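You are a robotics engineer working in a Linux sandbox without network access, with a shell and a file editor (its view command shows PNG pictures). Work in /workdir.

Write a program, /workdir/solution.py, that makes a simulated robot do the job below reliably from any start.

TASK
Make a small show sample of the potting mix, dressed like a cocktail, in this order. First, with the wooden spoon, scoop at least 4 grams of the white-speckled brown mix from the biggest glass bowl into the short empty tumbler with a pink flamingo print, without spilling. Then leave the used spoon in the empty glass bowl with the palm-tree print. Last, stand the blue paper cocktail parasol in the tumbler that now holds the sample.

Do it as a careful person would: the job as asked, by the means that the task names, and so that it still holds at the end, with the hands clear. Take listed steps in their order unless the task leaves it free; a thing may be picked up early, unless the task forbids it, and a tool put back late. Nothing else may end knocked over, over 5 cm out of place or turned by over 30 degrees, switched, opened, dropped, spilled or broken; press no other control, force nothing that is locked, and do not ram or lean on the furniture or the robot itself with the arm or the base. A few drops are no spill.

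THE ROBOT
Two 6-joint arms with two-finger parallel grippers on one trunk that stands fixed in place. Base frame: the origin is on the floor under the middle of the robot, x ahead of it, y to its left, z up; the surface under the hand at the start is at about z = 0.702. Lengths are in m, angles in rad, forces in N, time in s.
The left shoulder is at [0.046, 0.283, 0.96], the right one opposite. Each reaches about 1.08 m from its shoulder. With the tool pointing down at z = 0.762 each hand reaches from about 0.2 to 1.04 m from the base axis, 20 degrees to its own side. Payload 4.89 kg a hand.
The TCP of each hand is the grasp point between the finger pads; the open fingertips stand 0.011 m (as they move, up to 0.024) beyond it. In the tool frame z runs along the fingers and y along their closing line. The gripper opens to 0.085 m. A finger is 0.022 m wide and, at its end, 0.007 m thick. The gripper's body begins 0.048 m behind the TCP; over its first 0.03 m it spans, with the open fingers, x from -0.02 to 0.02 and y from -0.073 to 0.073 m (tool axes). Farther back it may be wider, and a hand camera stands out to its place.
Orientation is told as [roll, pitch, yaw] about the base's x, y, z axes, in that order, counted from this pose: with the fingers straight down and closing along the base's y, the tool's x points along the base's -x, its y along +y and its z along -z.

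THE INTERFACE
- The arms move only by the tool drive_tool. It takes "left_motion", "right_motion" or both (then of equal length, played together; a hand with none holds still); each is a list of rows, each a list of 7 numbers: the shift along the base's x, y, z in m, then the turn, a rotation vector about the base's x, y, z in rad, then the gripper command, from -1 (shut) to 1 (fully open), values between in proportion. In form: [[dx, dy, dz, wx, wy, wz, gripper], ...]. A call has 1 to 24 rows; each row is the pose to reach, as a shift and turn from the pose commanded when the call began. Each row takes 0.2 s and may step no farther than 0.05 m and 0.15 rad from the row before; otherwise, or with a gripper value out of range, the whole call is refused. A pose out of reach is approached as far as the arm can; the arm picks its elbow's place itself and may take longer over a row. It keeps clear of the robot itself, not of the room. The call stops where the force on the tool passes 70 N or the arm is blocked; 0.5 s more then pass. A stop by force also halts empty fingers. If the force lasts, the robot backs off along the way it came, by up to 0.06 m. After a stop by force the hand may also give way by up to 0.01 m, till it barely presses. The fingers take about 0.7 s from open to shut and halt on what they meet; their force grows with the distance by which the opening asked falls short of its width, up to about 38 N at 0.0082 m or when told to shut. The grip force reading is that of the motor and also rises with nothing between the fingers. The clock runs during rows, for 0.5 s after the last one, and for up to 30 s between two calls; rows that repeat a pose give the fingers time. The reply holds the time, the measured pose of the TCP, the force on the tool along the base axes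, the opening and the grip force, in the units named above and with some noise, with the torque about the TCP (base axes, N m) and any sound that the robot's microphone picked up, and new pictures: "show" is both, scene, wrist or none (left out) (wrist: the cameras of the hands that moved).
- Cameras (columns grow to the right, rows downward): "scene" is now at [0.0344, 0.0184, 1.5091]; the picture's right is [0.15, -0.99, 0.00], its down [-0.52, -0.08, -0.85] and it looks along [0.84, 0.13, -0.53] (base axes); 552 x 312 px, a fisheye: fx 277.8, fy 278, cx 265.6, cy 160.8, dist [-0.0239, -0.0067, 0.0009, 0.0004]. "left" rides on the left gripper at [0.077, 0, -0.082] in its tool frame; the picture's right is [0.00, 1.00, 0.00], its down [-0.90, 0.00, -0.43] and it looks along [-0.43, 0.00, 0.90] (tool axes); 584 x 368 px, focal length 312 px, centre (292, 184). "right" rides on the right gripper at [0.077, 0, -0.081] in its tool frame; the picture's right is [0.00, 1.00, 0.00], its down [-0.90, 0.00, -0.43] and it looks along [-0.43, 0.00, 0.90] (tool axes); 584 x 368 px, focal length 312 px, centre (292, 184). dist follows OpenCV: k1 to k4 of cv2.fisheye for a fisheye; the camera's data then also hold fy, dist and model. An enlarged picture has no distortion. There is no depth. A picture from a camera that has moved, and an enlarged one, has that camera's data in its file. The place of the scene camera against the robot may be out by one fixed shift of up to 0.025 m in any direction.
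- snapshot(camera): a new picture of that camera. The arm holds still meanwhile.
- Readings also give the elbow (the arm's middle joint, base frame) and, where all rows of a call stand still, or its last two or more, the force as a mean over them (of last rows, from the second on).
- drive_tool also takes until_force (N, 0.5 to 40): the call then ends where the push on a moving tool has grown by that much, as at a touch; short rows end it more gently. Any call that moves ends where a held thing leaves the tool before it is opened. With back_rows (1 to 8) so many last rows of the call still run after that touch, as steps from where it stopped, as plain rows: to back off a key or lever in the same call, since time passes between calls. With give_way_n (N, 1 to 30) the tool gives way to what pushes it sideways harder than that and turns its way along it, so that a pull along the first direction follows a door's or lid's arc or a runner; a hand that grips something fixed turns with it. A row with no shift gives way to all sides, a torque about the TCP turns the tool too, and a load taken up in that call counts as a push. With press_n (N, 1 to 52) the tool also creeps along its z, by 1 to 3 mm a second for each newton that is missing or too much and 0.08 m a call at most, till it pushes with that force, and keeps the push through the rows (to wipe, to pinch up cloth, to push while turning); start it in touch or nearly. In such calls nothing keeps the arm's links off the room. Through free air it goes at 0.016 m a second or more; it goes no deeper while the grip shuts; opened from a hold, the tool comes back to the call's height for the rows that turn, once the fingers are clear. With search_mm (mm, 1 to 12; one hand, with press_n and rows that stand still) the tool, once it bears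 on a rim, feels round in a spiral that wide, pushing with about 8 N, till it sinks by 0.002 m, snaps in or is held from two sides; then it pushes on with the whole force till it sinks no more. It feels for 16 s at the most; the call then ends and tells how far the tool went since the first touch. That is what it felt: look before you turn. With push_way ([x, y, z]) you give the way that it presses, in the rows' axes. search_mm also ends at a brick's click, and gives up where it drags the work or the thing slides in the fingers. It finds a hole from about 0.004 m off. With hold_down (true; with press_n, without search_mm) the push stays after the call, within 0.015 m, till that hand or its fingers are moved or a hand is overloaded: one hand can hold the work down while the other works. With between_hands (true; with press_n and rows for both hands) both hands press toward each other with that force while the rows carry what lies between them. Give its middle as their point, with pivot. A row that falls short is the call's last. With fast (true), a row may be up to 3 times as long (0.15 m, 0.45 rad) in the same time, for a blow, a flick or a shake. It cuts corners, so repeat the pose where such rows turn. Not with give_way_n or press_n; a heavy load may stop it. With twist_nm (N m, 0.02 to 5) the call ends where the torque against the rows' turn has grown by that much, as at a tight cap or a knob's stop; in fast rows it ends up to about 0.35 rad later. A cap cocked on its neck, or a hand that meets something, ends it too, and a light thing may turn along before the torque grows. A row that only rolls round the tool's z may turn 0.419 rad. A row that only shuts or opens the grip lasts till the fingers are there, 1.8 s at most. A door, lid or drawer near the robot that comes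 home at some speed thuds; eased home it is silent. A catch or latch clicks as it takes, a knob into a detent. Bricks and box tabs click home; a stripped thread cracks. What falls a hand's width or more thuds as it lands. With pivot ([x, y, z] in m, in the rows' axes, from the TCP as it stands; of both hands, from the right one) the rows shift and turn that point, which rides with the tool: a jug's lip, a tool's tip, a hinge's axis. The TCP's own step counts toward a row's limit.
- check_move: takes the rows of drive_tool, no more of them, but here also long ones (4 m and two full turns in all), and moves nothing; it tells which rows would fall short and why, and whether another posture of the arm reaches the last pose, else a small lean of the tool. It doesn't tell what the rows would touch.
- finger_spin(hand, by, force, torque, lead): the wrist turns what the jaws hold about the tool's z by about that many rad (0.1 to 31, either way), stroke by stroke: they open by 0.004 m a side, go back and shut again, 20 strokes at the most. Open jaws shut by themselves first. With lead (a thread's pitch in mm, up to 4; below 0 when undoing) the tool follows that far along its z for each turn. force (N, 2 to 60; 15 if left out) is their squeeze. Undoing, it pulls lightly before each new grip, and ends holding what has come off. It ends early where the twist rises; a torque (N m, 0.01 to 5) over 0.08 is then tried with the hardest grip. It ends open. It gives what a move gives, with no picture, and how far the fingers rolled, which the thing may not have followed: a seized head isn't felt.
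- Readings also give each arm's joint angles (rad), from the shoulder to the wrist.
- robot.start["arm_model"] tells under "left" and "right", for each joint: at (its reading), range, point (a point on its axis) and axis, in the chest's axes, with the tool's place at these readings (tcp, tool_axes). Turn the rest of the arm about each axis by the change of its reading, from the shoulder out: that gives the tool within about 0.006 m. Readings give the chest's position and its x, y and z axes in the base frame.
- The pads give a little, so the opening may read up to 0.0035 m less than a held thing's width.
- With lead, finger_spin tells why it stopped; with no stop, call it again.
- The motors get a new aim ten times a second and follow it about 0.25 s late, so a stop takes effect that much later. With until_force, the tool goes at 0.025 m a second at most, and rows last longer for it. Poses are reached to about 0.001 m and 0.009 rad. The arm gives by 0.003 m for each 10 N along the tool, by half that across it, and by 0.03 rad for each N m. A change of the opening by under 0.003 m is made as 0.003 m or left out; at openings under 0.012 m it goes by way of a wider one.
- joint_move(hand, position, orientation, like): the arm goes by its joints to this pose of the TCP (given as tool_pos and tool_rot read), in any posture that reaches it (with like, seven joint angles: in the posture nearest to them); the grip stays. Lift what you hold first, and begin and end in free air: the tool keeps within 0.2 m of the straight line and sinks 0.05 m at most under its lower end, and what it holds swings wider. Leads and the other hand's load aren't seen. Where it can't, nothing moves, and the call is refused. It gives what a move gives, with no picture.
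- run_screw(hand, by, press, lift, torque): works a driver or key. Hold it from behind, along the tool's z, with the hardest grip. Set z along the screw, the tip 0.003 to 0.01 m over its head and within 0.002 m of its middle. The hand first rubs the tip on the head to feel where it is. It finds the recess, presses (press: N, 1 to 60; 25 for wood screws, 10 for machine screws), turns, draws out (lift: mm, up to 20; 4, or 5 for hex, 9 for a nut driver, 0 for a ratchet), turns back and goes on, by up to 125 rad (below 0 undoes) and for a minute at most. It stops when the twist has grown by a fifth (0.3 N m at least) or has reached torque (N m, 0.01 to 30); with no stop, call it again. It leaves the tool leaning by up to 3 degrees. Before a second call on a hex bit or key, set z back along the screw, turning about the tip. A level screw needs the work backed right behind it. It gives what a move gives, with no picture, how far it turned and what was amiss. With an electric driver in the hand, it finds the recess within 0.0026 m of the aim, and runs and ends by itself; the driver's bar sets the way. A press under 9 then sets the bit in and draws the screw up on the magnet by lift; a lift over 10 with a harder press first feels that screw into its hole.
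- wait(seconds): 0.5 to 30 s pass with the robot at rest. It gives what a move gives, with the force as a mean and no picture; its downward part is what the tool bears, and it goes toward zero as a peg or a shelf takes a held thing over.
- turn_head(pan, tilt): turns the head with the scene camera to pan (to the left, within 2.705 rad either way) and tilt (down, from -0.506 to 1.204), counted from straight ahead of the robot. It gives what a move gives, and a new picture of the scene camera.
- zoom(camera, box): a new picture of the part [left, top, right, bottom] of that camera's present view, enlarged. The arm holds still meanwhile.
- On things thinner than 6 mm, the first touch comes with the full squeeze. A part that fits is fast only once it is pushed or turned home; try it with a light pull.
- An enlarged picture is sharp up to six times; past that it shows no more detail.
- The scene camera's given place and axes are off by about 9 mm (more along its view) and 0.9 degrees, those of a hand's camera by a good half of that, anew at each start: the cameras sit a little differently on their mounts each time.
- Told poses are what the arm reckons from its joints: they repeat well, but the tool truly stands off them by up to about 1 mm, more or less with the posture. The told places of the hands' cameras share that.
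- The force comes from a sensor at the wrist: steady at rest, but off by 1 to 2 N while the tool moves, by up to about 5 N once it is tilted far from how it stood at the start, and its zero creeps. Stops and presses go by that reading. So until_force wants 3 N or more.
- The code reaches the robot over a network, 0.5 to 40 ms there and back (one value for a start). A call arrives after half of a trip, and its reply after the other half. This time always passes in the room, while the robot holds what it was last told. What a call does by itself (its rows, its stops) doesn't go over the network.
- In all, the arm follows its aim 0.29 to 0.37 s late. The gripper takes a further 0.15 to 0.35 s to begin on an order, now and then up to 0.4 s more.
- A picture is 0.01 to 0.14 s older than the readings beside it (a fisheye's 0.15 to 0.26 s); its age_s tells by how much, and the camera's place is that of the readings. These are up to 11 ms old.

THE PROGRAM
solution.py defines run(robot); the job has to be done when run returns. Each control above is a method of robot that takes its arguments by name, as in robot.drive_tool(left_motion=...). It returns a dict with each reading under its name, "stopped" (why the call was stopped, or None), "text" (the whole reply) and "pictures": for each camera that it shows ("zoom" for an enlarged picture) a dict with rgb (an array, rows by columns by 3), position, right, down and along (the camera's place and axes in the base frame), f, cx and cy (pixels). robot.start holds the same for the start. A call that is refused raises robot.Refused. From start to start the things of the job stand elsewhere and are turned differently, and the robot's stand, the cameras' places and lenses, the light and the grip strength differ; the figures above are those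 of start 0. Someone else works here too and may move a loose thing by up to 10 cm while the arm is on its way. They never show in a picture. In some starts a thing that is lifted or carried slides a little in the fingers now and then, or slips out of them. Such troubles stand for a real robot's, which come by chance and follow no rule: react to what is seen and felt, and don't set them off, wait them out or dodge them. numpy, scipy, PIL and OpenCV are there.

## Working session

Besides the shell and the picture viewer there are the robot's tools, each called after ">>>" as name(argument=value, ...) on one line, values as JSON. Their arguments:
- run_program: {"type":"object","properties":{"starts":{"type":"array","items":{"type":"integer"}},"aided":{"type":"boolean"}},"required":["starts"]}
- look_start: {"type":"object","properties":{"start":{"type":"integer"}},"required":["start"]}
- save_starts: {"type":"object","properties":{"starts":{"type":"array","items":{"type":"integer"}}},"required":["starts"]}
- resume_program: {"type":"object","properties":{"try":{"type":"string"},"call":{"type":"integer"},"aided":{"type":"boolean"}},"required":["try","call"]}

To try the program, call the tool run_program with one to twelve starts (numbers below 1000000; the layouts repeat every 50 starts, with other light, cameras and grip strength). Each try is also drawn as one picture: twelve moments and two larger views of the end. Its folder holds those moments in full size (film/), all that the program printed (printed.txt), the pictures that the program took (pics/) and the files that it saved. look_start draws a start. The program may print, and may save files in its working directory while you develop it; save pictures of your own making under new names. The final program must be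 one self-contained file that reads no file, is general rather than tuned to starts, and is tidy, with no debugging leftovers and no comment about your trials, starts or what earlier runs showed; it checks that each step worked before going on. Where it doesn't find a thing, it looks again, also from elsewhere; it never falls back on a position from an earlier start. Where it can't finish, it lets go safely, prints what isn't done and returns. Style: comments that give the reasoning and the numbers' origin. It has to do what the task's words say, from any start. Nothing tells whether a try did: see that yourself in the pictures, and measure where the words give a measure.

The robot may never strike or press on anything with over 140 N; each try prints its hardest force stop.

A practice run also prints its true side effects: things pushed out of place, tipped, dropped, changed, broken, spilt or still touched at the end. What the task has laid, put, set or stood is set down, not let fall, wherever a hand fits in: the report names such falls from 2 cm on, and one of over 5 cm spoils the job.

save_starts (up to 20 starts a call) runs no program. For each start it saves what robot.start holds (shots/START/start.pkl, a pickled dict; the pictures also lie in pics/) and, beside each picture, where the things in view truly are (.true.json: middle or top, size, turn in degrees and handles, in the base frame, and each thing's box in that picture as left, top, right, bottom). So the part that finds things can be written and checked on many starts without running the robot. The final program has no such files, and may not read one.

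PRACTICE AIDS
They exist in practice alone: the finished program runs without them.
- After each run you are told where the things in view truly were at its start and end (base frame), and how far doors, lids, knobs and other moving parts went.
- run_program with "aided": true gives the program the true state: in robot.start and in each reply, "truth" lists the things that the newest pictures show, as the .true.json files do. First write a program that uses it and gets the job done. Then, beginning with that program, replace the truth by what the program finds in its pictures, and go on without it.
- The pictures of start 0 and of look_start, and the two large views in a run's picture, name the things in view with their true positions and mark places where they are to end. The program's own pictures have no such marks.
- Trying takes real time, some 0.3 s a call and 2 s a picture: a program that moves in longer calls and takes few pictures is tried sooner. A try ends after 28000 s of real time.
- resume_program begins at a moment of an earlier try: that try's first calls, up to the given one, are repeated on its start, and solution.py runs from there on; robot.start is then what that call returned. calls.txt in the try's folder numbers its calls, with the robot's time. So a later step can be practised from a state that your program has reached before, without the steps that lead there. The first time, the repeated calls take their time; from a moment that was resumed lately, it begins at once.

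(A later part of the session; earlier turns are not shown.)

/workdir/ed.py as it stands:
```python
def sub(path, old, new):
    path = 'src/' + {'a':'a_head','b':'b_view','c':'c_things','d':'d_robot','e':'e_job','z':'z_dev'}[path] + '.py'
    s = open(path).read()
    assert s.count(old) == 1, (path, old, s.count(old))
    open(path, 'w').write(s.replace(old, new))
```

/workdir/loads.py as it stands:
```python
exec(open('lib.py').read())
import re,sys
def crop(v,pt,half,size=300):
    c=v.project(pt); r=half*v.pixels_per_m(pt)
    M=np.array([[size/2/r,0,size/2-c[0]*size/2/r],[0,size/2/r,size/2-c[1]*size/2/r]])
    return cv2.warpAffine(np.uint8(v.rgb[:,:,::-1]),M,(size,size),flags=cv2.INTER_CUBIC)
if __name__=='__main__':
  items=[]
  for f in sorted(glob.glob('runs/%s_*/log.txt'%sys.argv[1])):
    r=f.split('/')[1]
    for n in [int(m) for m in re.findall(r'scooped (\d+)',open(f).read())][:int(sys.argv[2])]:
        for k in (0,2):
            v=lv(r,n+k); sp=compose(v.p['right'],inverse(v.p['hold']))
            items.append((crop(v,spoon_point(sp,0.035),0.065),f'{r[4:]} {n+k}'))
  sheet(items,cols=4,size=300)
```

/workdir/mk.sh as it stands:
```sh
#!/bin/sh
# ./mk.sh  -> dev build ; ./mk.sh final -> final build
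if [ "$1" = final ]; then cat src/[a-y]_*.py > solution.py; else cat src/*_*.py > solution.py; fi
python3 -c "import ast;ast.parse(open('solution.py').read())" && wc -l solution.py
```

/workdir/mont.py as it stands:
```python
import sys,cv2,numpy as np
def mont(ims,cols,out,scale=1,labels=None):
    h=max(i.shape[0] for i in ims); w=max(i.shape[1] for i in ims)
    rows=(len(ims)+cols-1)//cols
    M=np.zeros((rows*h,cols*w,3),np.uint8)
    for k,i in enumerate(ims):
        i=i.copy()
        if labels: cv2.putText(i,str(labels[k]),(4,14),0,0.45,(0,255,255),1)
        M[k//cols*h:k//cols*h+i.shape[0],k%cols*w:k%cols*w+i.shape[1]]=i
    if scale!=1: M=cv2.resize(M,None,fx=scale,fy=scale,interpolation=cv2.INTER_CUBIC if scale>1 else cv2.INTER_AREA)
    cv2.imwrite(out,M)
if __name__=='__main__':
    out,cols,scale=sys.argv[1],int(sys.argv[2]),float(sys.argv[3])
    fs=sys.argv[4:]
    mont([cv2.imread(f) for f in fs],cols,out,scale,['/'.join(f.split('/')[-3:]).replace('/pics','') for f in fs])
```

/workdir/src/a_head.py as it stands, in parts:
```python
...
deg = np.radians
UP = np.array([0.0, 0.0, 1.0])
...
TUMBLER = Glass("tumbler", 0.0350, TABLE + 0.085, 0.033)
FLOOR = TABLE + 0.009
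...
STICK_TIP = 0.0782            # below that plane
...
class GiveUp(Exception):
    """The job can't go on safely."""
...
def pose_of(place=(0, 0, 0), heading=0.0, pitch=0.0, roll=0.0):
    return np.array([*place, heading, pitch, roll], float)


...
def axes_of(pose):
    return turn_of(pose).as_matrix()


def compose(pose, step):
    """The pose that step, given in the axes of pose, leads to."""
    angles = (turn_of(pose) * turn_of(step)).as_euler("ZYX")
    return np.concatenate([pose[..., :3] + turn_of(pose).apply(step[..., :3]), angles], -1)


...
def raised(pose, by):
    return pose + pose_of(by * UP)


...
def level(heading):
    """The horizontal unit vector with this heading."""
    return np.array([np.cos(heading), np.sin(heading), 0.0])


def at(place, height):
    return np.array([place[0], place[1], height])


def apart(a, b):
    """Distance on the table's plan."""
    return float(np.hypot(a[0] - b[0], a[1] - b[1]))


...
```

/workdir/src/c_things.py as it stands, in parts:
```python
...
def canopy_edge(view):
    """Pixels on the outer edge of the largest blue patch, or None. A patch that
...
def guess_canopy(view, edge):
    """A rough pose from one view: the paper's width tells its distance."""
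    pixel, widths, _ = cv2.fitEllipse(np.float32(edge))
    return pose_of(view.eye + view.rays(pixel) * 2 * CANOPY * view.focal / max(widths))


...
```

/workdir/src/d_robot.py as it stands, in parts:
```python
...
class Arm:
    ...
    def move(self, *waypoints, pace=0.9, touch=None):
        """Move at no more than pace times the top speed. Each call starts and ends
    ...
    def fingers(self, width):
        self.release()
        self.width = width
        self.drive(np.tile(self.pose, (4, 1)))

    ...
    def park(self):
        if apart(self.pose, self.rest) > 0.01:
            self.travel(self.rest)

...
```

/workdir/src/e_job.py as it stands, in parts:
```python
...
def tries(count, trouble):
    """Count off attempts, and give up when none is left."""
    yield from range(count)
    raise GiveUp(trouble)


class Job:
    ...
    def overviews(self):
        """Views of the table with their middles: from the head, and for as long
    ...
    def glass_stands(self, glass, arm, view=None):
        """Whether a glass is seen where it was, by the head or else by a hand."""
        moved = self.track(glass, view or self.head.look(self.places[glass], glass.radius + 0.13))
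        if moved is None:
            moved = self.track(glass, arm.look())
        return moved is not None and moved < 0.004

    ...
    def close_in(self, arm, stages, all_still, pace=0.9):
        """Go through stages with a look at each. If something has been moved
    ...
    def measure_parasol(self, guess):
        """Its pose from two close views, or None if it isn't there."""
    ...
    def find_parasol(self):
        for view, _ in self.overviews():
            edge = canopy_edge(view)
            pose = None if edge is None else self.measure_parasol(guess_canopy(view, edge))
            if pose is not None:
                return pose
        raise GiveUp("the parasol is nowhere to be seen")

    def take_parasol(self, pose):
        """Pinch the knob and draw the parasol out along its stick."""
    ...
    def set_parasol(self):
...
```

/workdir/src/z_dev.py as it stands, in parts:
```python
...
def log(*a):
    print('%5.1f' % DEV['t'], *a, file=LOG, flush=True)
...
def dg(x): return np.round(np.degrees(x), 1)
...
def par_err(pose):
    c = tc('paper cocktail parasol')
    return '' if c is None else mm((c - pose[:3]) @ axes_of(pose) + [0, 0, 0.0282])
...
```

```bash
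cd /workdir && cat src/d_robot.py src/z_dev.py exp_par.py
```

```text
# ---------------------------------------------------------------- the robot

def gripper_shell():
    """Points on the gripper and on its camera's underside, in the hand's axes,
    with the fingers open just enough for the spoon's handle."""
    heights = np.arange(0, 0.101, 0.005)
    bends = (0, 0.030, 0.046, 0.086, 0.100)  # above the fingertips
    across = np.interp(heights, bends, (0.021, 0.023, 0.047, 0.067, 0.067))
    along = np.interp(heights, bends, (0.011, 0.011, 0.015, 0.020, 0.020))
    layers = [square(1, 0.2) * (x, y, 0) + (z - FINGERTIP) * UP for x, y, z in zip(along, across, heights)]
    layers.append(square(0.02, 0.004) + CAMERA_AT - 0.012 * UP)
    return np.reshape(layers, (-1, 3))


GRIPPER = gripper_shell()


def gripper_at(hand):
    return hand[:3] + turn_of(hand).apply(GRIPPER)


def clearance(points, glassware):
    """The least distance of the points from any (glass, middle); below zero,
    they meet it. Nothing gets under a bowl's flare from above, so its outside
    counts as upright, while its inside narrows by 0.3 of the depth."""
    gaps = []
    for glass, middle in glassware:
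        out = np.linalg.norm(points[:, :2] - middle[:2], axis=1) - glass.radius
        above = points[:, 2] - glass.rim
        beside = np.maximum(out, 0.3 * np.minimum(above, 0) - out) - 0.002
        gaps.append(np.where((beside > 0) & (above > 0), np.hypot(beside, above), np.maximum(beside, above)))
    return np.min(gaps)


def enlarged(robot, camera, lens, offset, reach):
    """An enlarged picture of the square at offset from the lens's centre."""
    size = np.array(lens["rgb"].shape[1::-1])
    reach = min(reach, size.min() / 2)
    middle = np.clip(offset + (lens["cx"], lens["cy"]), reach, size - reach)
    box = [int(edge) for edge in (*(middle - reach), *(middle + reach))]
    return robot.zoom(camera=camera, box=box)["pictures"]["zoom"]


class Head:
    """The scene camera. It takes in the whole table without turning, so one
    correction holds for all its pictures."""

    def __init__(self, robot):
        self.robot = robot
        self.lens = robot.turn_head(pan=0.0, tilt=0.85)["pictures"]["scene"]
        self.error = (np.eye(3), np.zeros(3))

    def picture(self, point, half):
        sight = point - self.lens["position"]
        x, y, z = (sight @ self.lens[k] for k in ("right", "down", "along"))
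        # In a fisheye, the distance from the centre goes with the angle.
        offset = self.lens["f"] * np.arctan2(np.hypot(x, y), z) * unit([x, y + 1e-9])
        return enlarged(self.robot, "scene", self.lens, offset, self.lens["f"] * half / np.linalg.norm(sight))

    def look(self, point, half):
        return View(self.picture(point, half), *self.error)

    def match(self, places):
        """Correct the camera by rims whose places are known. The rims fit better
        as the correction improves, so it is repeated. Gives whether all agree."""
        pictures = [self.picture(place, glass.radius + 0.08) for glass, place in places.items()]
        eye = np.array(self.lens["position"])
        for _ in range(3):
            turn, shift = self.error
            seen = np.array([find_rims(View(picture, turn, shift), glass, place, 0.06)[0][0]
                             for picture, (glass, place) in zip(pictures, places.items())])
            self.error, agreed = head_error(eye, (seen - eye - shift) @ turn + eye, np.array([*places.values()]))
        return agreed


class Arm:
    """One arm with its gripper and camera. Moves are given as poses of the thing
    that it holds, or of the hand while that is empty."""

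    def __init__(self, robot, side):
        self.robot, self.side = robot, side
        self.lens = robot.start["pictures"][side]
        self.mount = pose_of()
        # Beside the work and out of the head camera's way.
        self.rest = pose_of((0.40, 0.45 if side == "left" else -0.45, 1.12))
        self.width = OPEN
        self.release()
        self.note(robot.start)

    def release(self):
        self.hold = pose_of()  # the hand's pose in the held thing's axes
        self.taken_at = None   # that thing's pose when it was taken

    @property
    def place(self):
        return compose(self.pose, inverse(self.hold))

    def note(self, reply):
        self.pose = np.r_[reply[self.side + "_tool_pos"], reply[self.side + "_tool_rot"][::-1]]
        self.gap = reply[self.side + "_opening"]

    def rows(self, poses):
        turns = (turn_of(poses) * turn_of(self.pose).inv()).as_rotvec()
        grip = np.full((len(poses), 1), 2 * self.width / OPEN - 1)
        return {self.side + "_motion": np.hstack([poses[:, :3] - self.pose[:3], turns, grip]).tolist()}

    def drive(self, poses, **options):
        """One call. Gives False if it ended at a touch that was asked for."""
        reply = self.robot.drive_tool(**self.rows(poses), **options)
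        self.note(reply)
        stopped = reply["stopped"] or ""
        # Shut on nothing, the opening reads under 0.001; on the knob, 0.003.
        if self.taken_at is not None and ("left the tool" in stopped or self.gap < 0.0015):
            self.release()
            raise Slipped
        if "as much as was asked" in stopped:
            return False
        if stopped or np.linalg.norm(self.pose[:3] - poses[-1, :3]) > 0.015:
            raise GiveUp(f"the {self.side} arm stopped short ({stopped or 'out of reach'})")
        return True

    def curve(self, waypoints):
        """The hand's smooth way through waypoints, as a function on 0 to 1."""
        knots = np.array([self.place, *waypoints])
        # The wrist can't turn through the heading that points back at its shoulder.
        ahead = -0.3 * np.sign(self.rest[1])
        knots[:, 3] = (knots[:, 3] - ahead + np.pi) % (2 * np.pi) + ahead - np.pi
        marks = np.cumsum(np.r_[0, 0.3 + np.maximum(row_sizes(knots), row_sizes(compose(knots, self.hold)))])
        way = PchipInterpolator(marks / marks[-1], knots)
        return lambda shares: compose(way(shares), self.hold)

    def reaches(self, target):
        poses = self.curve([target])(np.linspace(0, 1, 25)[1:])
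        return "every row is in reach" in self.robot.check_move(**self.rows(poses))["text"]

    def move(self, *waypoints, pace=0.9, touch=None):
        """Move at no more than pace times the top speed. Each call starts and ends
        gently. With touch, stop at so many N, and give False if that happened."""
        way = self.curve(waypoints)
        for count in itertools.count(2):
            calls = -(-count // 24)
            eased = (1 - np.cos(np.linspace(0, np.pi, -(-count // calls) + 1)[1:])) / 2
            poses = way((np.arange(calls)[:, None] + eased).ravel() / calls)
            if row_sizes(np.vstack([self.pose, poses])).max() <= pace:
                break
        options = {"until_force": touch} if touch else {}
        return all(self.drive(part, **options) for part in np.split(poses, calls))

    def travel(self, target, pace=0.9):
        """Up, across and down. The height clears the plant beside the bowls. Up
        there, the lower pitch keeps the wrist nearer, which spares reach."""
        height = 0.97
        over = [pose_of(at(p, height), p[3], min(p[4], target[4]), p[5])
                for p in (self.place, target) if p[2] < height - 0.01]
        self.move(*(over if apart(self.place, target) > 0.03 else []), target, pace=pace)

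    def fingers(self, width):
        self.release()
        self.width = width
        self.drive(np.tile(self.pose, (4, 1)))

    def take(self, hold, thickness):
        """Shut on a thing. Gives whether it is held; if not, it opens again."""
        width = self.width
        self.fingers(0)
        # The pads give, so the opening may read up to 0.0035 short.
        if not max(0.002, thickness - 0.004) < self.gap < thickness + 0.003:
            self.fingers(width)
            return False
        self.hold = hold
        self.taken_at = self.place
        return True

    def park(self):
        if apart(self.pose, self.rest) > 0.01:
            self.travel(self.rest)

    def look(self, point=None, half=None):
        """The camera's whole view, or an enlarged one around a point."""
        axes = axes_of(self.pose) @ CAMERA_AXES
        if point is None:
            picture = self.robot.snapshot(camera=self.side)["pictures"][self.side]
        else:
            local = (point - self.pose[:3] - axes_of(self.pose) @ CAMERA_AT) @ axes
            scale = self.lens["f"] / local[2]
            picture = enlarged(self.robot, self.side, self.lens, scale * local[:2], scale * half)
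        return View(picture, axes @ axes_of(self.mount) @ axes.T, axes @ self.mount[:3])

    def face(self, point):
        """Bring the camera to look at a point, from a height that keeps the fingers
        over the plants: down on near things, and at a slant on far ones. Gives
        False, and stays, if that is out of reach."""
        slant = np.clip(1.3 * (point[0] - 0.4), 0, 0.8)
        distance = max(0.3, (1.08 - point[2]) / np.cos(slant))
        # The camera looks 0.45 rad off the fingers; 0.4 keeps the point clear of them.
        camera = compose(pose_of(point, pitch=-slant), pose_of(distance * UP, pitch=0.4))
        hand = compose(camera, pose_of(-CAMERA_AT))
        if not self.reaches(hand):
            return False
        self.width = OPEN
        self.travel(hand)
        return True

    def step(self, shift):
        """Shift the hand for a second view, if that is in reach."""
        aside = self.pose + pose_of(shift)
        return self.reaches(aside) and self.move(aside)

    def calibrate(self):
        """Picture the open fingers against three parts of the table."""
        pictures = []
        for y, pitch in ((0.30, 0.6), (0.38, 0.8), (0.45, 0.5)):
            self.move(pose_of((0.36, y * np.sign(self.rest[1]), 1.08), pitch=pitch))
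            pictures.append(self.robot.snapshot(camera=self.side)["pictures"][self.side])
        self.mount = mount_error(pictures)
        self.park()


def row_sizes(poses):
    """The steps between poses, as shares of a row's limits (0.05 m, 0.15 rad)."""
    return np.maximum(np.linalg.norm(np.diff(poses[:, :3], axis=0), axis=1) / 0.05,
                      (turn_of(poses[1:]) * turn_of(poses[:-1]).inv()).magnitude() / 0.15)




# ================================================================ DEV ONLY
import pickle, sys, time, traceback
np.set_printoptions(suppress=True, linewidth=200, precision=3)
DEV = dict(truth={}, t=0.0, n=0, job=None, pos={})
NAMES = {BIG: 'big palm-print bowl', EMPTY: 'medium palm-print bowl', TUMBLER: 'flamingo tumbler'}
LOG = open('log.txt', 'w')
def log(*a):
    print('%5.1f' % DEV['t'], *a, file=LOG, flush=True)
def mm(x): return np.round(np.array(x) * 1000).astype(int)
def dg(x): return np.round(np.degrees(x), 1)
def tc(name):
    t = DEV['truth'].get(name); return None if t is None else np.array(t['centre'])
def stack(): return '>'.join(f.name for f in traceback.extract_stack() if f.name in Job.__dict__)
class Spy:
    def __init__(s, robot): s.r = robot; s.start = robot.start; s.Refused = robot.Refused; s.see(robot.start)
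    def see(s, rep):
        DEV['t'] = rep.get('time_s', DEV['t'])
        for t in rep.get('truth') or []:
            k = t['name'] + ('2' if t['name'] == 'flamingo tumbler' and t['centre'][0] > 0.8 else '')
            DEV['truth'][k] = t; c = np.array(t['centre']); j = DEV['job']
            held = j and ((k == 'wooden spoon' and j.right.taken_at is not None) or (k == 'paper cocktail parasol' and j.left.taken_at is not None))
            if k in DEV['pos'] and np.linalg.norm(c - DEV['pos'][k]) > (0.004 if 'spoon' in k or 'parasol' in k else 0.0012) and not held: log('   * MOVED', k, mm(c - DEV['pos'][k]), 'tilt', t.get('tilt'), stack())
            DEV['pos'][k] = c
    def __getattr__(s, n):
        f = getattr(s.r, n)
        def g(**k):
            rep = f(**k); s.see(rep)
            if rep.get('stopped'): log('   stop:', rep['stopped'][:40], stack())
            if n == 'check_move' and 'every row' not in rep['text']: log('   check:', rep['text'][-60:].replace('\n', ' '))
            if n == 'drive_tool':
                for l in rep['text'].split('\n'):
                    if 'reach' in l or 'sound' in l or 'heard' in l: log('   text:', l[:150], stack())
            return rep
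        return g
def patch(owner, name, after):
    f = owner[name] if isinstance(owner, dict) else getattr(owner, name)
    def g(*a, **k):
        r = f(*a, **k); after(r, *a, **k); return r
    if isinstance(owner, dict): owner[name] = g
    else: setattr(owner, name, g)
def keep(v, who, *a, **k):
    j = DEV['job']; DEV['n'] += 1; v.n = DEV['n']
    pickle.dump(dict(rgb=np.uint8(v.rgb), axes=v.axes, eye=v.eye, focal=v.focal, centre=v.centre, cam=getattr(who, 'side', 'head'), stack=stack(), truth=dict(DEV['truth']),
                     right=j.right.pose, left=j.left.pose, hold=j.right.hold, spoon=j.spoon, places={g.name: p for g, p in j.places.items()}, t=DEV['t']), open('v%03d.pkl' % DEV['n'], 'wb'))
def spoon_err(pose):
    t = DEV['truth'].get('wooden spoon')
    if t is None: return ''
    return 'err c', mm((np.array(t['centre']) - pose[:3]) @ axes_of(pose) + [0.1495, 0, -0.002]).tolist(), 'h', mm((np.array(t['handles'][0]) - pose[:3]) @ axes_of(pose) + [0.2095, 0, 0]).tolist()
def par_err(pose):
    c = tc('paper cocktail parasol')
    return '' if c is None else mm((c - pose[:3]) @ axes_of(pose) + [0, 0, 0.0282])
def gerr(g, p):
    c = tc(NAMES[g]); return '' if c is None else mm((p - c)[:2])
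patch(Head, 'look', keep); patch(Arm, 'look', keep)
patch(Arm, 'calibrate', lambda r, s: log('mount', s.side, mm(s.mount[:3]), dg(s.mount[3])))
patch(Head, 'match', lambda r, s, p: log('head', r, mm(s.error[1]), *[(g.name, mm(q)[:2].tolist(), gerr(g, q)) for g, q in p.items()]))
patch(Job, 'track', lambda r, s, g, v: log('  track', v.n, g.name, r if not r else mm(r), 'q %.2f' % fit_rim(v, g, s.places[g])[1], gerr(g, s.places[g])))
patch(Job, 'find_spoon', lambda r, s: log('spoon', r[0].n, mm(s.spoon[:3]), dg(s.spoon[3:5]), 'q %.2f' % spoon_match(r, s.spoon[None], 0.002)[0], *spoon_err(s.spoon)))
patch(Job, 'spoon_lies_still', lambda r, s: log('  still', DEV['n'], r))
patch(Job, 'grip_spoon', lambda r, s, h, g: log('grip', r, len(h), mm(s.right.hold[[0, 2]]), dg(-s.right.hold[4]), s.right.gap, *(spoon_err(s.right.place) if r else '')))
patch(globals(), 'fit_hold', lambda r, v, hand, h: log('  hold', v.n, mm(r[0][[0, 2]]), dg(-r[0][4]), 'q %.2f' % r[1], *spoon_err(compose(hand, inverse(r[0])))))
patch(globals(), 'fit_canopy', lambda r, vs, p: log('  canopy', vs[-1].n, mm(r[0][:3]), dg(r[0][4:]), 'miss %.1f' % (r[1] * 1000), par_err(r[0])))
patch(Job, 'lay_spoon', lambda r, s, g: log('laid', g.name, dg(s.spoon[4]), *spoon_err(s.spoon)))
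patch(Job, 'scoop', lambda r, s, swing: (s.head.look(s.right.place[:3], 0.08), log('scooped', DEV['n'])))
patch(Job, 'pour', lambda r, s: log('poured'))
patch(Job, 'grains_in_tumbler', lambda r, s: (log('count', DEV['n'], '%.1f' % r), print('count %.1f' % r)))
patch(Job, 'take_parasol', lambda r, s, p: log('parasol taken', r, s.left.gap, par_err(compose(s.left.pose, inverse(PARASOL_HOLD)))))
patch(Job, 'set_parasol', lambda r, s: log('parasol set', par_err(r)))
_init = Job.__init__
def _job_init(s, robot): _init(s, robot); DEV['job'] = s
Job.__init__ = _job_init
_run = run
def run(robot):
    t0 = time.time()
    try: _run(Spy(robot))
    except Exception: traceback.print_exc(file=LOG); print(traceback.format_exc()[-600:])
    log('end; real %.0f s' % (time.time() - t0))

def run(robot):
    spy = Spy(robot)
    pics = {s: spy.snapshot(camera=s)['pictures'][s] for s in ('left', 'right')}
    spy.start = dict(robot.start, pictures=pics)
    j = Job(spy); arm = j.left
    arm.width = 0; arm.hold = PARASOL_HOLD; arm.taken_at = arm.place
    j.head.look(np.array([0.4, 0, 0.75]), 0.3)
    T = at(tc('flamingo tumbler'), TUMBLER.rim); j.places[TUMBLER] = T
    def setdown(r, head, lean, drop=0.001):
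        tip = at(T, FLOOR + drop) + r * level(deg(head))
        axis = np.cos(deg(lean)) * UP + np.sin(deg(lean)) * level(deg(head))
        P = compose(pose_of(tip, 0, np.arctan2(axis[0], axis[2]), -np.arcsin(axis[1])), pose_of(STICK_TIP * UP))
        arm.travel(pose_of(at(T, TUMBLER.rim + STICK_TIP + 0.02)))
        arm.move(pose_of(at(T, FLOOR + STICK_TIP + 0.035)))
        ok = arm.move(P, touch=3)
        j.head.look(T, 0.1); t0 = DEV['truth']['paper cocktail parasol']['tilt']; e = par_err(arm.place)
        pose = arm.place
        arm.fingers(0.03); arm.move(raised(arm.pose, 0.1))
        if arm.mount[0] == 0: arm.width = OPEN; arm.calibrate()
        p = j.measure_parasol(pose)
        t = DEV['truth']['paper cocktail parasol']
        print((r, head, lean), ok, 'held', t0, e, '-> tilt', t['tilt'], 'z', t['centre'][2], 'fit', None if p is None else (dg(p[4:]), par_err(p)))
        return p
    for v in VARIANTS:
        p = setdown(*v)
        if p is None or not j.take_parasol(p): print('no retake'); break
VARIANTS = [(0.021, -60, 8.5)] * 3 + [(0.021, 30, 8.5), (0.024, -60, 6.5), (0.024, -150, 6.5)]
```

```bash
cd /workdir && cat src/e_job.py
```

```text
# ---------------------------------------------------------------- the job

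# A fit's quality is the share of the outline that shows. Clutter and wood grain
# reach about 0.25; things in plain view give 0.45 and more.
LIKELY, SURE = 0.25, 0.36

# A grain weighs a third of a gram or more, so 12 make the 4 g. The count of
# them errs low by about a fifth, which is the margin.
ENOUGH = 12

# The working hold has the handle right across the pads and
# just clear of the hand camera. The fingers then fit inside the big bowl.
WORKING_HOLDS = [spoon_hold(back, deg(36), 0.008) for back in (0.14, 0.135, 0.13)]
# The fingertips take the top 0.0085 of the parasol's knob, and stay off its paper.
PARASOL_HOLD = pose_of((KNOB_TOP - 0.0085 + FINGERTIP) * UP)

# Ways of the spoon's tip, as (ahead of the glass's middle, height, pitch in
# degrees, and perhaps roll).
# The scoop dives in steeply, pushes on with the handle just over the rim, and
# levels out as it rises. Rocking it then sheds what would fall off on the way.
OVER_MIX = [(0.04, BIG.rim + 0.07, 5), (0.01, MIX + 0.06, 32)]
SCOOP = [(-0.003, MIX + 0.030, 40), (-0.003, MIX + 0.010, 40), (0.024, MIX - 0.022, 38),
         (0.048, MIX - 0.029, 32), (0.066, MIX - 0.020, 25), (0.072, MIX + 0.005, 17),
         (0.062, MIX + 0.035, 7), (0.050, MIX + 0.065, 0)]
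SHED = [(0.05, MIX + 0.065, 3, 15), (0.05, MIX + 0.065, 3, -15), (0.05, MIX + 0.065, 0), (0.03, MIX + 0.10, -3)]
# The load lies from 0.04 behind the tip to 0.01 beyond it. The pour starts with
# that over the opening, and dips the tip in as it tilts, so nothing can roll
# off outside. The grains cling up to about 60 degrees.
OVER_TUMBLER = [(r, TUMBLER.rim + z, p) for r, z, p in ((-0.02, 0.07, -3), (0.015, 0.03, 1))]
POUR = [(r, TUMBLER.rim + z, p) for r, z, p in (
    (0.015, 0.019, 6), (0.015, 0.0, 20), (0.014, -0.010, 30), (0.012, -0.018, 40), (0.009, -0.024, 50),
    (0.005, -0.028, 60), (0.001, -0.030, 70), (-0.004, -0.032, 82))]
OUT_OF_TUMBLER = [(r, TUMBLER.rim + z, p) for r, z, p in ((-0.006, 0.02, 80), (0.02, 0.07, 20))]
# In a bowl it is let go with the head and the handle a few mm over their rests.
RESTS = {BIG: (0.055, MIX - 0.003, 20), EMPTY: (0.050, FLOOR + 0.002, 32)}


def tries(count, trouble):
    """Count off attempts, and give up when none is left."""
    yield from range(count)
    raise GiveUp(trouble)


class Job:
    def __init__(self, robot):
        self.left, self.right = Arm(robot, "left"), Arm(robot, "right")
        self.head = Head(robot)
        self.places = {}   # the middle of each glass's rim, as last seen
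        self.spoon = None  # its pose when it last rested

    # ------------------------------------------------------------ finding

    def overviews(self):
        """Views of the table with their middles: from the head, and for as long
        as the caller goes on asking, from the hands."""
        for spots in ([(0.45, -0.05), (0.80, -0.02)], [(0.55, -0.35), (0.55, 0.30)]):
            self.left.park()
            self.right.park()
            yield from [(self.head.look(at(spot, 0.75), 0.3), spot) for spot in spots]
        for spot in itertools.product((0.35, 0.6, 0.85), (-0.3, -0.05, 0.2)):
            arm = self.left if spot[1] > 0 else self.right
            if arm.face(at(spot, 0.75)):
                view = arm.look()
                arm.park()
                yield view, spot

    def find_glassware(self):
        """Pick the three glasses out, and measure each from close by."""
        places = {}
        for view, spot in self.overviews():
            for glass in (TUMBLER, EMPTY, BIG):
                for place, quality in [] if glass in places else find_rims(view, glass, spot, 0.3):
                    if quality > LIKELY and is_described(view, glass, place) and self.right.face(place):
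                        place, quality = find_rims(self.right.look(), glass, place, 0.12)[0]
                        if quality > SURE:
                            places[glass] = place
                            break
            if len(places) == 3:
                return places
        raise GiveUp("not found: " + ", ".join(g.name for g in (TUMBLER, EMPTY, BIG) if g not in places))

    def survey(self):
        self.left.calibrate()
        self.right.calibrate()
        # The cameras only disagree if something was moved between their looks.
        for _ in tries(3, "the cameras don't agree on where the glassware is"):
            self.places = self.find_glassware()
            self.right.park()
            if self.head.match(self.places):
                return

    def track(self, glass, view):
        """Update a glass's place. Gives how far it has moved; None if unseen."""
        old = self.places[glass]
        new, quality = fit_rim(view, glass, old)
        if quality > LIKELY and apart(new, old) < 0.004:
            return 0.0
        new, quality = find_rims(view, glass, old, 0.12)[0]
        if quality < SURE:
            return None
        self.places[glass] = new
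        return apart(new, old)

    def glass_stands(self, glass, arm, view=None):
        """Whether a glass is seen where it was, by the head or else by a hand."""
        moved = self.track(glass, view or self.head.look(self.places[glass], glass.radius + 0.13))
        if moved is None:
            moved = self.track(glass, arm.look())
        return moved is not None and moved < 0.004

    def in_bowl(self, pose, glass):
        """Whether a spoon at this pose has its head down in the glass."""
        head = spoon_point(pose, SPOON_HEAD[0])
        return apart(head, self.places[glass]) < glass.radius - 0.02 and head[2] < glass.rim

    def spoon_guesses(self):
        """Rough poses of the spoon: where it was left, then wherever it shows."""
        if self.spoon is not None:
            yield self.spoon
        for view, spot in self.overviews():
            fits = find_spoons(view, spot, 0.3)[:2]
            for glass in (BIG, EMPTY):
                if view.shows(self.places[glass]):
                    fits += find_spoons(view, self.places[glass], glass.radius, glass)[:1]
            yield from (pose for pose, quality in sorted(fits, key=lambda fit: -fit[1]) if quality > LIKELY)

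    def find_spoon(self):
        """Measure the resting spoon from two sides. Gives those views."""
        for guess in self.spoon_guesses():
            if not self.right.face(spoon_point(guess)):
                continue
            views = [self.right.look()]
            glass = next((g for g in (BIG, EMPTY) if self.in_bowl(guess, g)), None)
            fits = [fit_spoon(views, guess), *find_spoons(views[0], guess, 0.15, glass)]
            pose, quality = max(fits, key=lambda fit: fit[1])
            # A step across the handle shows how high each part of it is.
            across = level(pose[3] + np.pi / 2)
            if quality > LIKELY and self.right.step(-0.1 * across * np.sign(across @ (1, 1, 0))):
                views.append(self.right.look())
                pose, quality = measure_spoon(views, pose)
                # Clutter seldom fits in both views, so a little less will do.
                if quality > SURE - 0.05:
                    self.spoon = pose
                    return views
        raise GiveUp("the spoon is nowhere to be seen")

    # ------------------------------------------------------------ the spoon

    def close_in(self, arm, stages, all_still, pace=0.9):
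        """Go through stages with a look at each. If something has been moved
        meanwhile, back out to the first of them and give False."""
        way_back = []
        for stage in stages:
            (arm.move if way_back else arm.travel)(stage, pace=pace)
            if not all_still():
                if way_back:
                    arm.move(*way_back, pace=pace)
                return False
            way_back.insert(0, stage)
        return True

    def spoon_lies_still(self):
        """Whether the resting spoon and the glassware by it are where they were."""
        view = self.head.look(spoon_point(self.spoon), 0.28)
        moves = [self.track(glass, view) for glass, place in self.places.items()
                 if apart(place, self.right.pose) < glass.radius + 0.2]

        def head_in_place(view):
            pose, quality = fit_spoon([view], self.spoon, NECK)
            return quality > LIKELY and apart(spoon_point(pose, 0.05), spoon_point(self.spoon, 0.05)) < 0.008

        return not any(moves) and (head_in_place(view) or head_in_place(self.right.look()))

    def carrying_holds(self, views):
        """Holds on the resting spoon that leave the gripper room, the best first.
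        Upright fingers hold a lying handle along their whole edge, and behind
        0.21 they stay outside a bowl that the spoon is laid in."""
        glassware = [*self.places.items()]
        glassware += [(SMALL, p) for p, q in find_rims(views[0], SMALL, spoon_point(self.spoon), 0.25) if q > SURE]
        rated = []
        for back, lean in itertools.product(np.arange(0.12, 0.281, 0.01), deg([0, 10, 20, 30])):
            # As deep a hold as the table allows.
            sunk = TABLE - gripper_at(compose(self.spoon, spoon_hold(back, lean, 0.010)))[:, 2].min()
            hold = spoon_hold(back, lean, 0.010 + max(0, sunk) / np.cos(self.spoon[4] - lean))
            points = gripper_at(compose(self.spoon, hold))
            room = clearance(points, glassware)
            # Other things are no taller than the glassware. A place is surely free
            # of them where a camera sees bare wood behind it.
            doubt = np.mean((points[:, 2] < BIG.rim) * (1 - np.max([v.has("wood", points) for v in views], 0)))
            cost = 5 * doubt + 100 * max(0, 0.012 - room) + lean / 2 + 3 * abs(back - 0.22) + 0.4 * (back < 0.205)
            if room > 0.002:
                rated.append((cost, hold))
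        return [hold for _, hold in sorted(rated, key=lambda pair: pair[0])]

    def working_holds(self):
        """Working holds that the spoon allows as it rests."""
        return [hold for hold in WORKING_HOLDS if self.in_bowl(self.spoon, BIG)
                and clearance(gripper_at(compose(self.spoon, hold)), self.places.items()) > 0.003]

    def grip_spoon(self, holds, glass):
        """Take the resting spoon in the first hold that is in reach, both here
        and, with 0.015 to spare, on the way to its rest in a bowl."""
        arm = self.right
        ahead, _, pitch = RESTS[glass]
        poses = [raised(self.spoon, 0.14), *self.tip_way(glass, [(ahead + 0.015, glass.rim, pitch)])]
        hold = next((h for h in holds if all(arm.reaches(compose(p, h)) for p in poses)), None)
        if hold is None:
            return False
        grip = compose(self.spoon, hold)
        arm.width = 0.028
        if not self.close_in(arm, [raised(grip, up) for up in (0.14, 0.08, 0.03)], self.spoon_lies_still):
            return False
        # Over the table the fingertips feel for it, then rise by what they gain
        # in length as they shut.
        on_table = gripper_at(grip)[:, 2].min() < TABLE + 0.003
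        if not arm.move(raised(grip, -0.005 * on_table), touch=4):
            arm.move(raised(arm.pose, 0.002))
        if abs(arm.pose[2] - grip[2]) < 0.007 and arm.take(hold, 2 * HANDLE):
            return True
        arm.move(raised(grip, 0.14))
        return False

    def glass_and_hold(self, glass):
        """Look at a glass, and at how the spoon sits in the hand. Gives whether
        the glass stands where it did."""
        arm = self.right
        view = self.head.look((self.places[glass] + arm.pose[:3]) / 2, 0.22)
        # Once the spoon dips, the gripper hides its head.
        if arm.place[4] < deg(10):
            hold, quality = fit_hold(view, arm.pose, arm.hold)
            if quality > 0.17:
                arm.hold = hold
        return self.glass_stands(glass, arm, view)

    def tip_way(self, glass, way, swing=0.0):
        """Spoon poses along a way, in an upright plane through a glass's middle,
        or swung aside from that about the near rim."""
        x, y, _ = self.places[glass] - (0.046, -0.283, 0)
        # The far bowls are best reached along the line from the shoulder. By the
        # near tumbler the arm clears its trunk with the spoon pointing left and back.
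        heading = deg(120) if glass is TUMBLER else np.arctan2(y, x) + deg(5)
        near = self.places[glass] - glass.radius * level(heading)
        heading += swing
        return [pose_of(at(near, z) + (glass.radius + ahead) * level(heading), heading, *deg(angles))
                for ahead, z, *angles in way]

    def bring_spoon(self, glass, way, pace, swing=0.0):
        """Bring the held spoon to a glass by stages, following it if it is moved."""
        for _ in tries(6, f"the {glass.name} doesn't stay in sight and in place"):
            if self.close_in(self.right, self.tip_way(glass, way, swing), lambda: self.glass_and_hold(glass), pace):
                return

    def lay_spoon(self, glass):
        """Set the held spoon down with its head in a bowl and its handle on the rim."""
        arm = self.right
        ahead, height, pitch = RESTS[glass]
        self.bring_spoon(glass, [(ahead - 0.01, glass.rim + 0.07, 5), (ahead, glass.rim, pitch)], pace=0.7)
        # Fingers that would meet the rim keep the handle higher.
        rests = self.tip_way(glass, [(ahead, height, pitch + more) for more in range(0, 20, 2)])
        free = (r for r in rests if clearance(gripper_at(compose(r, arm.hold)), self.places.items()) > 0.003)
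        arm.move(next(free, rests[-1]), touch=3)
        self.spoon = arm.place
        arm.fingers(0.028)
        arm.move(raised(arm.pose, 0.1))

    def take_spoon_to_work(self):
        """Only fingertips can take a spoon off the table, and in them it would
        pivot. So it is first laid in the big bowl, where its handle stands free."""
        for _ in tries(8, "no hold on the spoon"):
            views = self.find_spoon()
            holds = self.working_holds()
            if holds:
                if self.grip_spoon(holds, BIG):
                    return
            elif self.grip_spoon(self.carrying_holds(views), BIG):
                self.lay_spoon(BIG)

    def scoop(self, swing):
        self.bring_spoon(BIG, OVER_MIX, 0.6, swing)
        self.right.move(*self.tip_way(BIG, SCOOP, swing), pace=0.3, touch=10)
        self.right.move(*self.tip_way(BIG, SHED, swing), pace=0.6)

    def pour(self):
        self.bring_spoon(TUMBLER, OVER_TUMBLER, pace=0.9)
        self.right.move(*self.tip_way(TUMBLER, POUR), pace=0.35)
        self.right.move(*self.tip_way(TUMBLER, OUT_OF_TUMBLER), pace=0.7)

    def grains_in_tumbler(self):
        for _ in tries(3, "the tumbler is out of sight"):
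            if self.left.face(self.places[TUMBLER]) and self.glass_stands(TUMBLER, self.left):
                view = self.left.look(self.places[TUMBLER], 0.05)
                self.left.park()
                return count_grains(view, fit_rim(view, TUMBLER, self.places[TUMBLER])[0])

    def fill_tumbler(self):
        for count in tries(6, "too little mix has reached the tumbler"):
            try:
                self.take_spoon_to_work()
                # A scoop leaves a furrow, so further ones go to either side of it.
                self.scoop(swing=deg((0, 12, -12)[count % 3]))
                self.pour()
                self.lay_spoon(BIG)
            except Slipped:
                self.spoon = None
            if self.grains_in_tumbler() >= ENOUGH:
                return

    def leave_spoon(self):
        for _ in tries(8, "the spoon doesn't come to rest in the empty bowl"):
            views = self.find_spoon()
            if self.in_bowl(self.spoon, EMPTY):
                self.right.park()
                return
            try:
                if self.grip_spoon(self.carrying_holds(views), EMPTY):
                    self.lay_spoon(EMPTY)
            except Slipped:
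                self.spoon = None

    # ------------------------------------------------------------ the parasol

    def measure_parasol(self, guess):
        """Its pose from two close views, or None if it isn't there."""
        arm = self.left
        if not arm.face(guess[:3]):
            return None
        first = arm.look(guess[:3], 0.12)
        edge = canopy_edge(first)
        if edge is None or not arm.step((-0.03, -0.12, 0)):
            return None
        guess = guess_canopy(first, edge)
        views = [first, arm.look(guess[:3], 0.06)]
        # A disc looks alike leaning either way, so the fit starts from several leans.
        leans = deg([(25, 0), (-25, 0), (0, 25), (0, -25), (-60, 0)])
        pose, miss = min((fit_canopy(views, guess + pose_of((0, 0, 0), 0, *lean)) for lean in leans),
                         key=lambda fit: fit[1])
        return pose if miss < 0.001 else None

    def find_parasol(self):
        for view, _ in self.overviews():
            edge = canopy_edge(view)
            pose = None if edge is None else self.measure_parasol(guess_canopy(view, edge))
            if pose is not None:
                return pose
        raise GiveUp("the parasol is nowhere to be seen")

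    def take_parasol(self, pose):
        """Pinch the knob and draw the parasol out along its stick."""
        arm, views = self.left, []
        arm.width = 0.02

        def still():
            """The looks on the way in also measure it anew, and better."""
            nonlocal pose
            views.append(arm.look(pose[:3], 0.055))
            seen, miss = fit_canopy(views[-1:], pose)
            if miss > 0.001 or np.linalg.norm(seen[:3] - pose[:3]) > (0.006 if views[1:] else 0.015):
                return False
            pose, _ = fit_canopy(views, seen)
            return True

        def short_of_grip(by):
            return compose(pose, PARASOL_HOLD + pose_of(by * UP))

        if not self.close_in(arm, map(short_of_grip, (0.11, 0.06, 0.02)), still):
            return False
        arm.move(short_of_grip(0), touch=3)
        taken = arm.take(PARASOL_HOLD, KNOB)
        arm.move(compose(arm.place, pose_of(0.115 * UP)), pace=0.6)
        return taken

    def set_parasol(self):
        arm = self.left
        for _ in tries(6, "the tumbler doesn't stay in sight and in place"):
            stages = [pose_of(at(self.places[TUMBLER], TUMBLER.rim + STICK_TIP + up)) for up in (0.06, 0.012)]
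            if self.close_in(arm, stages, lambda: self.glass_stands(TUMBLER, arm)):
                break
        arm.move(pose_of(at(self.places[TUMBLER], FLOOR + STICK_TIP + 0.004)), touch=3)
        pose = arm.place
        arm.fingers(0.03)
        arm.move(raised(arm.pose, 0.1))
        return pose

    def stand_parasol(self):
        pose = None
        for _ in tries(8, "the parasol doesn't come to stand in the tumbler"):
            pose = None if pose is None else self.measure_parasol(pose)
            pose = self.find_parasol() if pose is None else pose
            tip = compose(pose, pose_of(-STICK_TIP * UP))
            if apart(tip, self.places[TUMBLER]) < TUMBLER.radius + 0.005 and tip[2] < TUMBLER.rim - 0.03:
                self.left.park()
                return
            try:
                if self.take_parasol(pose):
                    pose = self.set_parasol()
            except Slipped:
                pose = None

    def let_go(self):
        """Put back whatever a hand still holds, and draw the hands clear."""
        for arm in (self.right, self.left):
            with suppress(GiveUp, Slipped, arm.robot.Refused):
                if arm.taken_at is not None:
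                    arm.travel(raised(arm.taken_at, 0.1), pace=0.6)
                    arm.move(arm.taken_at, touch=3)
                    arm.fingers(0.028)
            with suppress(GiveUp, Slipped, arm.robot.Refused):
                arm.park()


def run(robot):
    job = Job(robot)
    steps = [("find the glassware", job.survey),
             ("scoop the sample into the tumbler", job.fill_tumbler),
             ("leave the spoon in the empty bowl", job.leave_spoon),
             ("stand the parasol in the tumbler", job.stand_parasol)]
    for count, (_, step) in enumerate(steps):
        try:
            step()
        except (GiveUp, robot.Refused) as trouble:
            print(f"Stopped: {trouble}. Not done:", "; ".join(name for name, _ in steps[count:]))
            job.let_go()
            return
    print("Done.")
```

```bash
cd /workdir && cat ed.py rep.py lib.py && python3 - <<'EOF'
from ed import sub
sub('e', '''    def set_parasol(self):
        arm = self.left
        for _ in tries(6, "the tumbler doesn't stay in sight and in place"):
            stages = [pose_of(at(self.places[TUMBLER], TUMBLER.rim + STICK_TIP + up)) for up in (0.06, 0.012)]
            if self.close_in(arm, stages, lambda: self.glass_stands(TUMBLER, arm)):
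                break
        arm.move(pose_of(at(self.places[TUMBLER], FLOOR + STICK_TIP + 0.004)), touch=3)
        pose = arm.place
        arm.fingers(0.03)
        arm.move(raised(arm.pose, 0.1))
        return pose

    def stand_parasol(self):
        pose = None
        for _ in tries(8, "the parasol doesn't come to stand in the tumbler"):
            pose = None if pose is None else self.measure_parasol(pose)
            pose = self.find_parasol() if pose is None else pose
            tip = compose(pose, pose_of(-STICK_TIP * UP))
            if apart(tip, self.places[TUMBLER]) < TUMBLER.radius + 0.005 and tip[2] < TUMBLER.rim - 0.03:
                self.left.park()
                return
            try:
                if self.take_parasol(pose):
                    pose = self.set_parasol()
            except Slipped:
                pose = None
''', '''    def set_parasol(self, side):
        """So little mix can't hold it up, and let go in the middle it would swing
        far over. So its tip is set near the wall, and its stick against the rim."""
        arm = self.left
        for _ in tries(6, "the tumbler doesn't stay in sight and in place"):
            stages = [pose_of(at(self.places[TUMBLER], TUMBLER.rim + STICK_TIP + up)) for up in (0.06, 0.012)]
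            if self.close_in(arm, stages, lambda: self.glass_stands(TUMBLER, arm)):
                break
        middle, lean = at(self.places[TUMBLER], FLOOR + 0.001), deg(7)
        tip = pose_of(middle + 0.023 * level(side), 0, lean * np.cos(side), -lean * np.sin(side))
        arm.move(pose_of(middle + (STICK_TIP + 0.035) * UP))
        arm.move(compose(tip, pose_of(STICK_TIP * UP)), touch=3)
        pose = arm.place
        arm.fingers(0.03)
        arm.move(raised(arm.pose, 0.1))
        return pose

    def in_tumbler(self, pose):
        tip = compose(pose, pose_of(-STICK_TIP * UP))
        self.glass_stands(TUMBLER, self.left)
        return apart(tip, self.places[TUMBLER]) < TUMBLER.radius + 0.005 and tip[2] < TUMBLER.rim - 0.03

    def stand_parasol(self):
        pose, settings = self.find_parasol(), 0
        for _ in tries(8, "the parasol doesn't come to stand in the tumbler"):
            was_set = False
            with suppress(Slipped):
                if self.take_parasol(pose):
                    pose, was_set = self.set_parasol(BARE_SIDES[settings % 3]), True
                    settings += 1
            pose = self.find_parasol(pose)
            # If it has slid along the rim into a deep lean, another side is tried.
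            upright = axes_of(pose)[2, 2] > np.cos(deg(20))
            if was_set and self.in_tumbler(pose) and (upright or settings >= 3):
                self.left.park()
                return
''')
sub('e', '''    def find_parasol(self):
        for view, _ in self.overviews():
            edge = canopy_edge(view)
            pose = None if edge is None else self.measure_parasol(guess_canopy(view, edge))
            if pose is not None:
                return pose
        raise GiveUp("the parasol is nowhere to be seen")
''', '''    def find_parasol(self, *last_seen):
        edges = ((view, canopy_edge(view)) for view, _ in self.overviews())
        guesses = (guess_canopy(view, edge) for view, edge in edges if edge is not None)
        for guess in itertools.chain(last_seen, guesses):
            pose = self.measure_parasol(guess)
            if pose is not None:
                return pose
        raise GiveUp("the parasol is nowhere to be seen")
''')
sub('e', '''# In a bowl it is let go with''', '''# The pour heaps the mix up toward 120 degrees; these sides of the floor stay bare.
BARE_SIDES = deg([-150, 30, -60])
# In a bowl it is let go with''')
sub('z', "lambda r, s: log('parasol set', par_err(r))", "lambda r, s, side: log('parasol set', dg(side), par_err(r))")
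EOF
./mk.sh final
```

```text
def sub(path, old, new):
    path = 'src/' + {'a':'a_head','b':'b_view','c':'c_things','d':'d_robot','e':'e_job','z':'z_dev'}[path] + '.py'
    s = open(path).read()
    assert s.count(old) == 1, (path, old, s.count(old))
    open(path, 'w').write(s.replace(old, new))
exec(open('loads.py').read().split("if __name__")[0])
items=[]
for f in sorted(glob.glob('runs/%s_*/log.txt'%sys.argv[1])):
    r=f.split('/')[1]; L=open(f).read().split('\n'); print('==',r)
    for l in L:
        if 'wooden spoon' in l and 'lay_spoon' in l and max(abs(int(x)) for x in re.search(r'\[(.*?)\]',l)[1].split())<13: continue
        if 'stop:' in l and 'force' in l and 'grip_spoon' in l: continue
        if re.search('MOVED|stop:|text:|False|None|Trace|Error',l) or re.search(r'track \d+ [a-z ]+ [1-9]',l): print('  ',re.sub(' +',' ',l)[:150])
    hs=[l for l in L if re.search(r'^ *[\d.]+ +(hold|grip True|laid|spoon) ',l) and 'err' in l]
    E=np.array([[int(x) for x in re.search(r'err c \[(.*?)\]',l)[1].split(',')] for l in hs]) if hs else np.zeros((1,3))
    print('   err range',E.min(0),E.max(0),[re.sub(' +',' ',l)[:62] for l in L if 'canopy' in l][-1:])
    for m in re.finditer(r'count (\d+) ([\d.]+)',open(f).read()):
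        v=lv(r,int(m[1])); items.append((crop(v,at(v.p['places']['tumbler'],0.73),0.06,260),f'{r[9:]}: {m[2]}'))
sheet(items,cols=6,size=260)
import glob,pickle,time,sys
exec(''.join(open(f).read() for f in sorted(glob.glob('/workdir/src/[a-y]_*.py'))))
from mont import mont
def ld(r,n): return pickle.load(open(f'/workdir/runs/{r}/{n}.pkl','rb'))
def tru(p,name):
    ts=[t for t in (p.get('truth') or []) if t['name']==name]
    return min(ts,key=lambda t:t['centre'][0]) if ts else None
TN,MN,BN,SN,PN='flamingo tumbler','medium palm-print bowl','big palm-print bowl','wooden spoon','paper cocktail parasol'
def hview(p,err,hand=None):
    if hand is None: ax=np.array([p[k] for k in('right','down','along')]).T
    else: ax=axes_of(hpose(p,hand))@CAMERA_AXES
    return View(p,ax@axes_of(err)@ax.T,ax@err[:3])
def hpose(p,h): return np.r_[p['last'][h+'_tool_pos'],p['last'][h+'_tool_rot'][::-1]]
def tspoon(t):
    c,h=np.array(t['centre']),np.array(t['handles'][0]); return c,h
def draw(v,P,im=None,col=(0,255,0),s=1):
    im=cv2.resize(np.uint8(v.rgb[:,:,::-1]),None,fx=s,fy=s,interpolation=cv2.INTER_CUBIC) if im is None else im
    for u in v.project(np.asarray(P).reshape(-1,3))*s:
        if np.abs(u).max()<5000: cv2.circle(im,(int(u[0]),int(u[1])),1,col,-1)
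    return im
def wrap(a): return (a+np.pi)%(2*np.pi)-np.pi
np.set_printoptions(suppress=True,linewidth=200,precision=3)
def lv(r,n):
    p=pickle.load(open(glob.glob(f'/workdir/runs/{r}*/v{n:03d}.pkl')[0],'rb')); v=View.__new__(View)
    v.rgb=np.float32(p['rgb']); v.axes=p['axes']; v.eye=p['eye']; v.focal=p['focal']; v.centre=p['centre']; v.fields={}; v.p=p; return v
mm=lambda x:np.round(np.array(x)*1000,1)
def sheet(items,cols=4,size=400,out='view/a.png'):
    T=[]
    for it in items:
        im,lab=(it if isinstance(it[0],np.ndarray) else (np.uint8(lv(*it).rgb[:,:,::-1]),'%s:%d'%it)); h,w=im.shape[:2]; s=size/max(h,w); t=np.zeros((size,size,3),np.uint8); im=cv2.resize(im,None,fx=s,fy=s,interpolation=cv2.INTER_AREA); t[:im.shape[0],:im.shape[1]]=im[:size,:size]
        cv2.putText(t,lab,(3,14),0,0.45,(0,255,255),1); T.append(t)
    T+=[T[0]*0]*(-len(T)%cols); cv2.imwrite(out,np.vstack([np.hstack(T[i:i+cols]) for i in range(0,len(T),cols)]))
1169 solution.py
```

>>> run_program(starts=[0])

```text
start 0: the program ran to its end; ended at 326 s after 216 calls; force stops 0; side effects: none; picture: runs/031_start0/film.png
truly, at the start (base frame, m): wooden spoon middle [0.545, -0.165, 0.71], turned 88.0 degrees; big palm-print bowl middle [0.9, -0.105, 0.758], turned -90.0 degrees; flamingo tumbler middle [0.387, -0.022, 0.745], turned 75.0 degrees; medium palm-print bowl middle [0.675, -0.175, 0.742], turned -85.0 degrees; paper cocktail parasol middle [0.921, 0.12, 0.83], turned -85.0 degrees; small nursery pot middle [0.595, -0.42, 0.744], turned -90.0 degrees; potted climbing plant middle [0.79, -0.37, 0.815], turned -90.0 degrees; small flamingo bowl middle [0.71, 0.195, 0.738], turned -35.0 degrees; plain glass tumbler middle [0.615, 0.325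, 0.745], turned -20.0 degrees; palm-print tumbler middle [0.74, 0.335, 0.745], turned 0.0 degrees; flour scoop middle [0.565, 0.13, 0.723], turned -86.0 degrees; flamingo stirrer middle [0.938, 0.129, 0.808], turned -89.0 degrees; spotted paper straw middle [0.942, 0.115, 0.825], turned -88.0 degrees; small palm-print bowl middle [0.725, 0.025, 0.738], turned -70.0 degrees; potted tradescantia middle [0.909, 0.259, 0.863], turned -90.0 degrees; kitchen scale middle [0.635, -0.625, 0.711], turned -90.0 degrees
truly, at the end (base frame, m): wooden spoon middle [0.6, -0.197, 0.789], turned 14.0 degrees; big palm-print bowl middle [0.9, -0.105, 0.758], turned -90.0 degrees; flamingo tumbler middle [0.387, -0.022, 0.745], turned 75.0 degrees; medium palm-print bowl middle [0.675, -0.175, 0.742], turned -85.0 degrees; paper cocktail parasol middle [0.369, -0.035, 0.759], turned -82.0 degrees; small nursery pot middle [0.595, -0.42, 0.744], turned -90.0 degrees
truly, parts that move: left table drawer slides from 0 (shut) to 300 (open) mm: 0 at the start, 0 to 0 on the way, 0 at the end; pull-out reading board slides from 0 (shut) to 150 (open) mm: 150 at the start, 150 to 150 on the way, 150 at the end
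Done.
```

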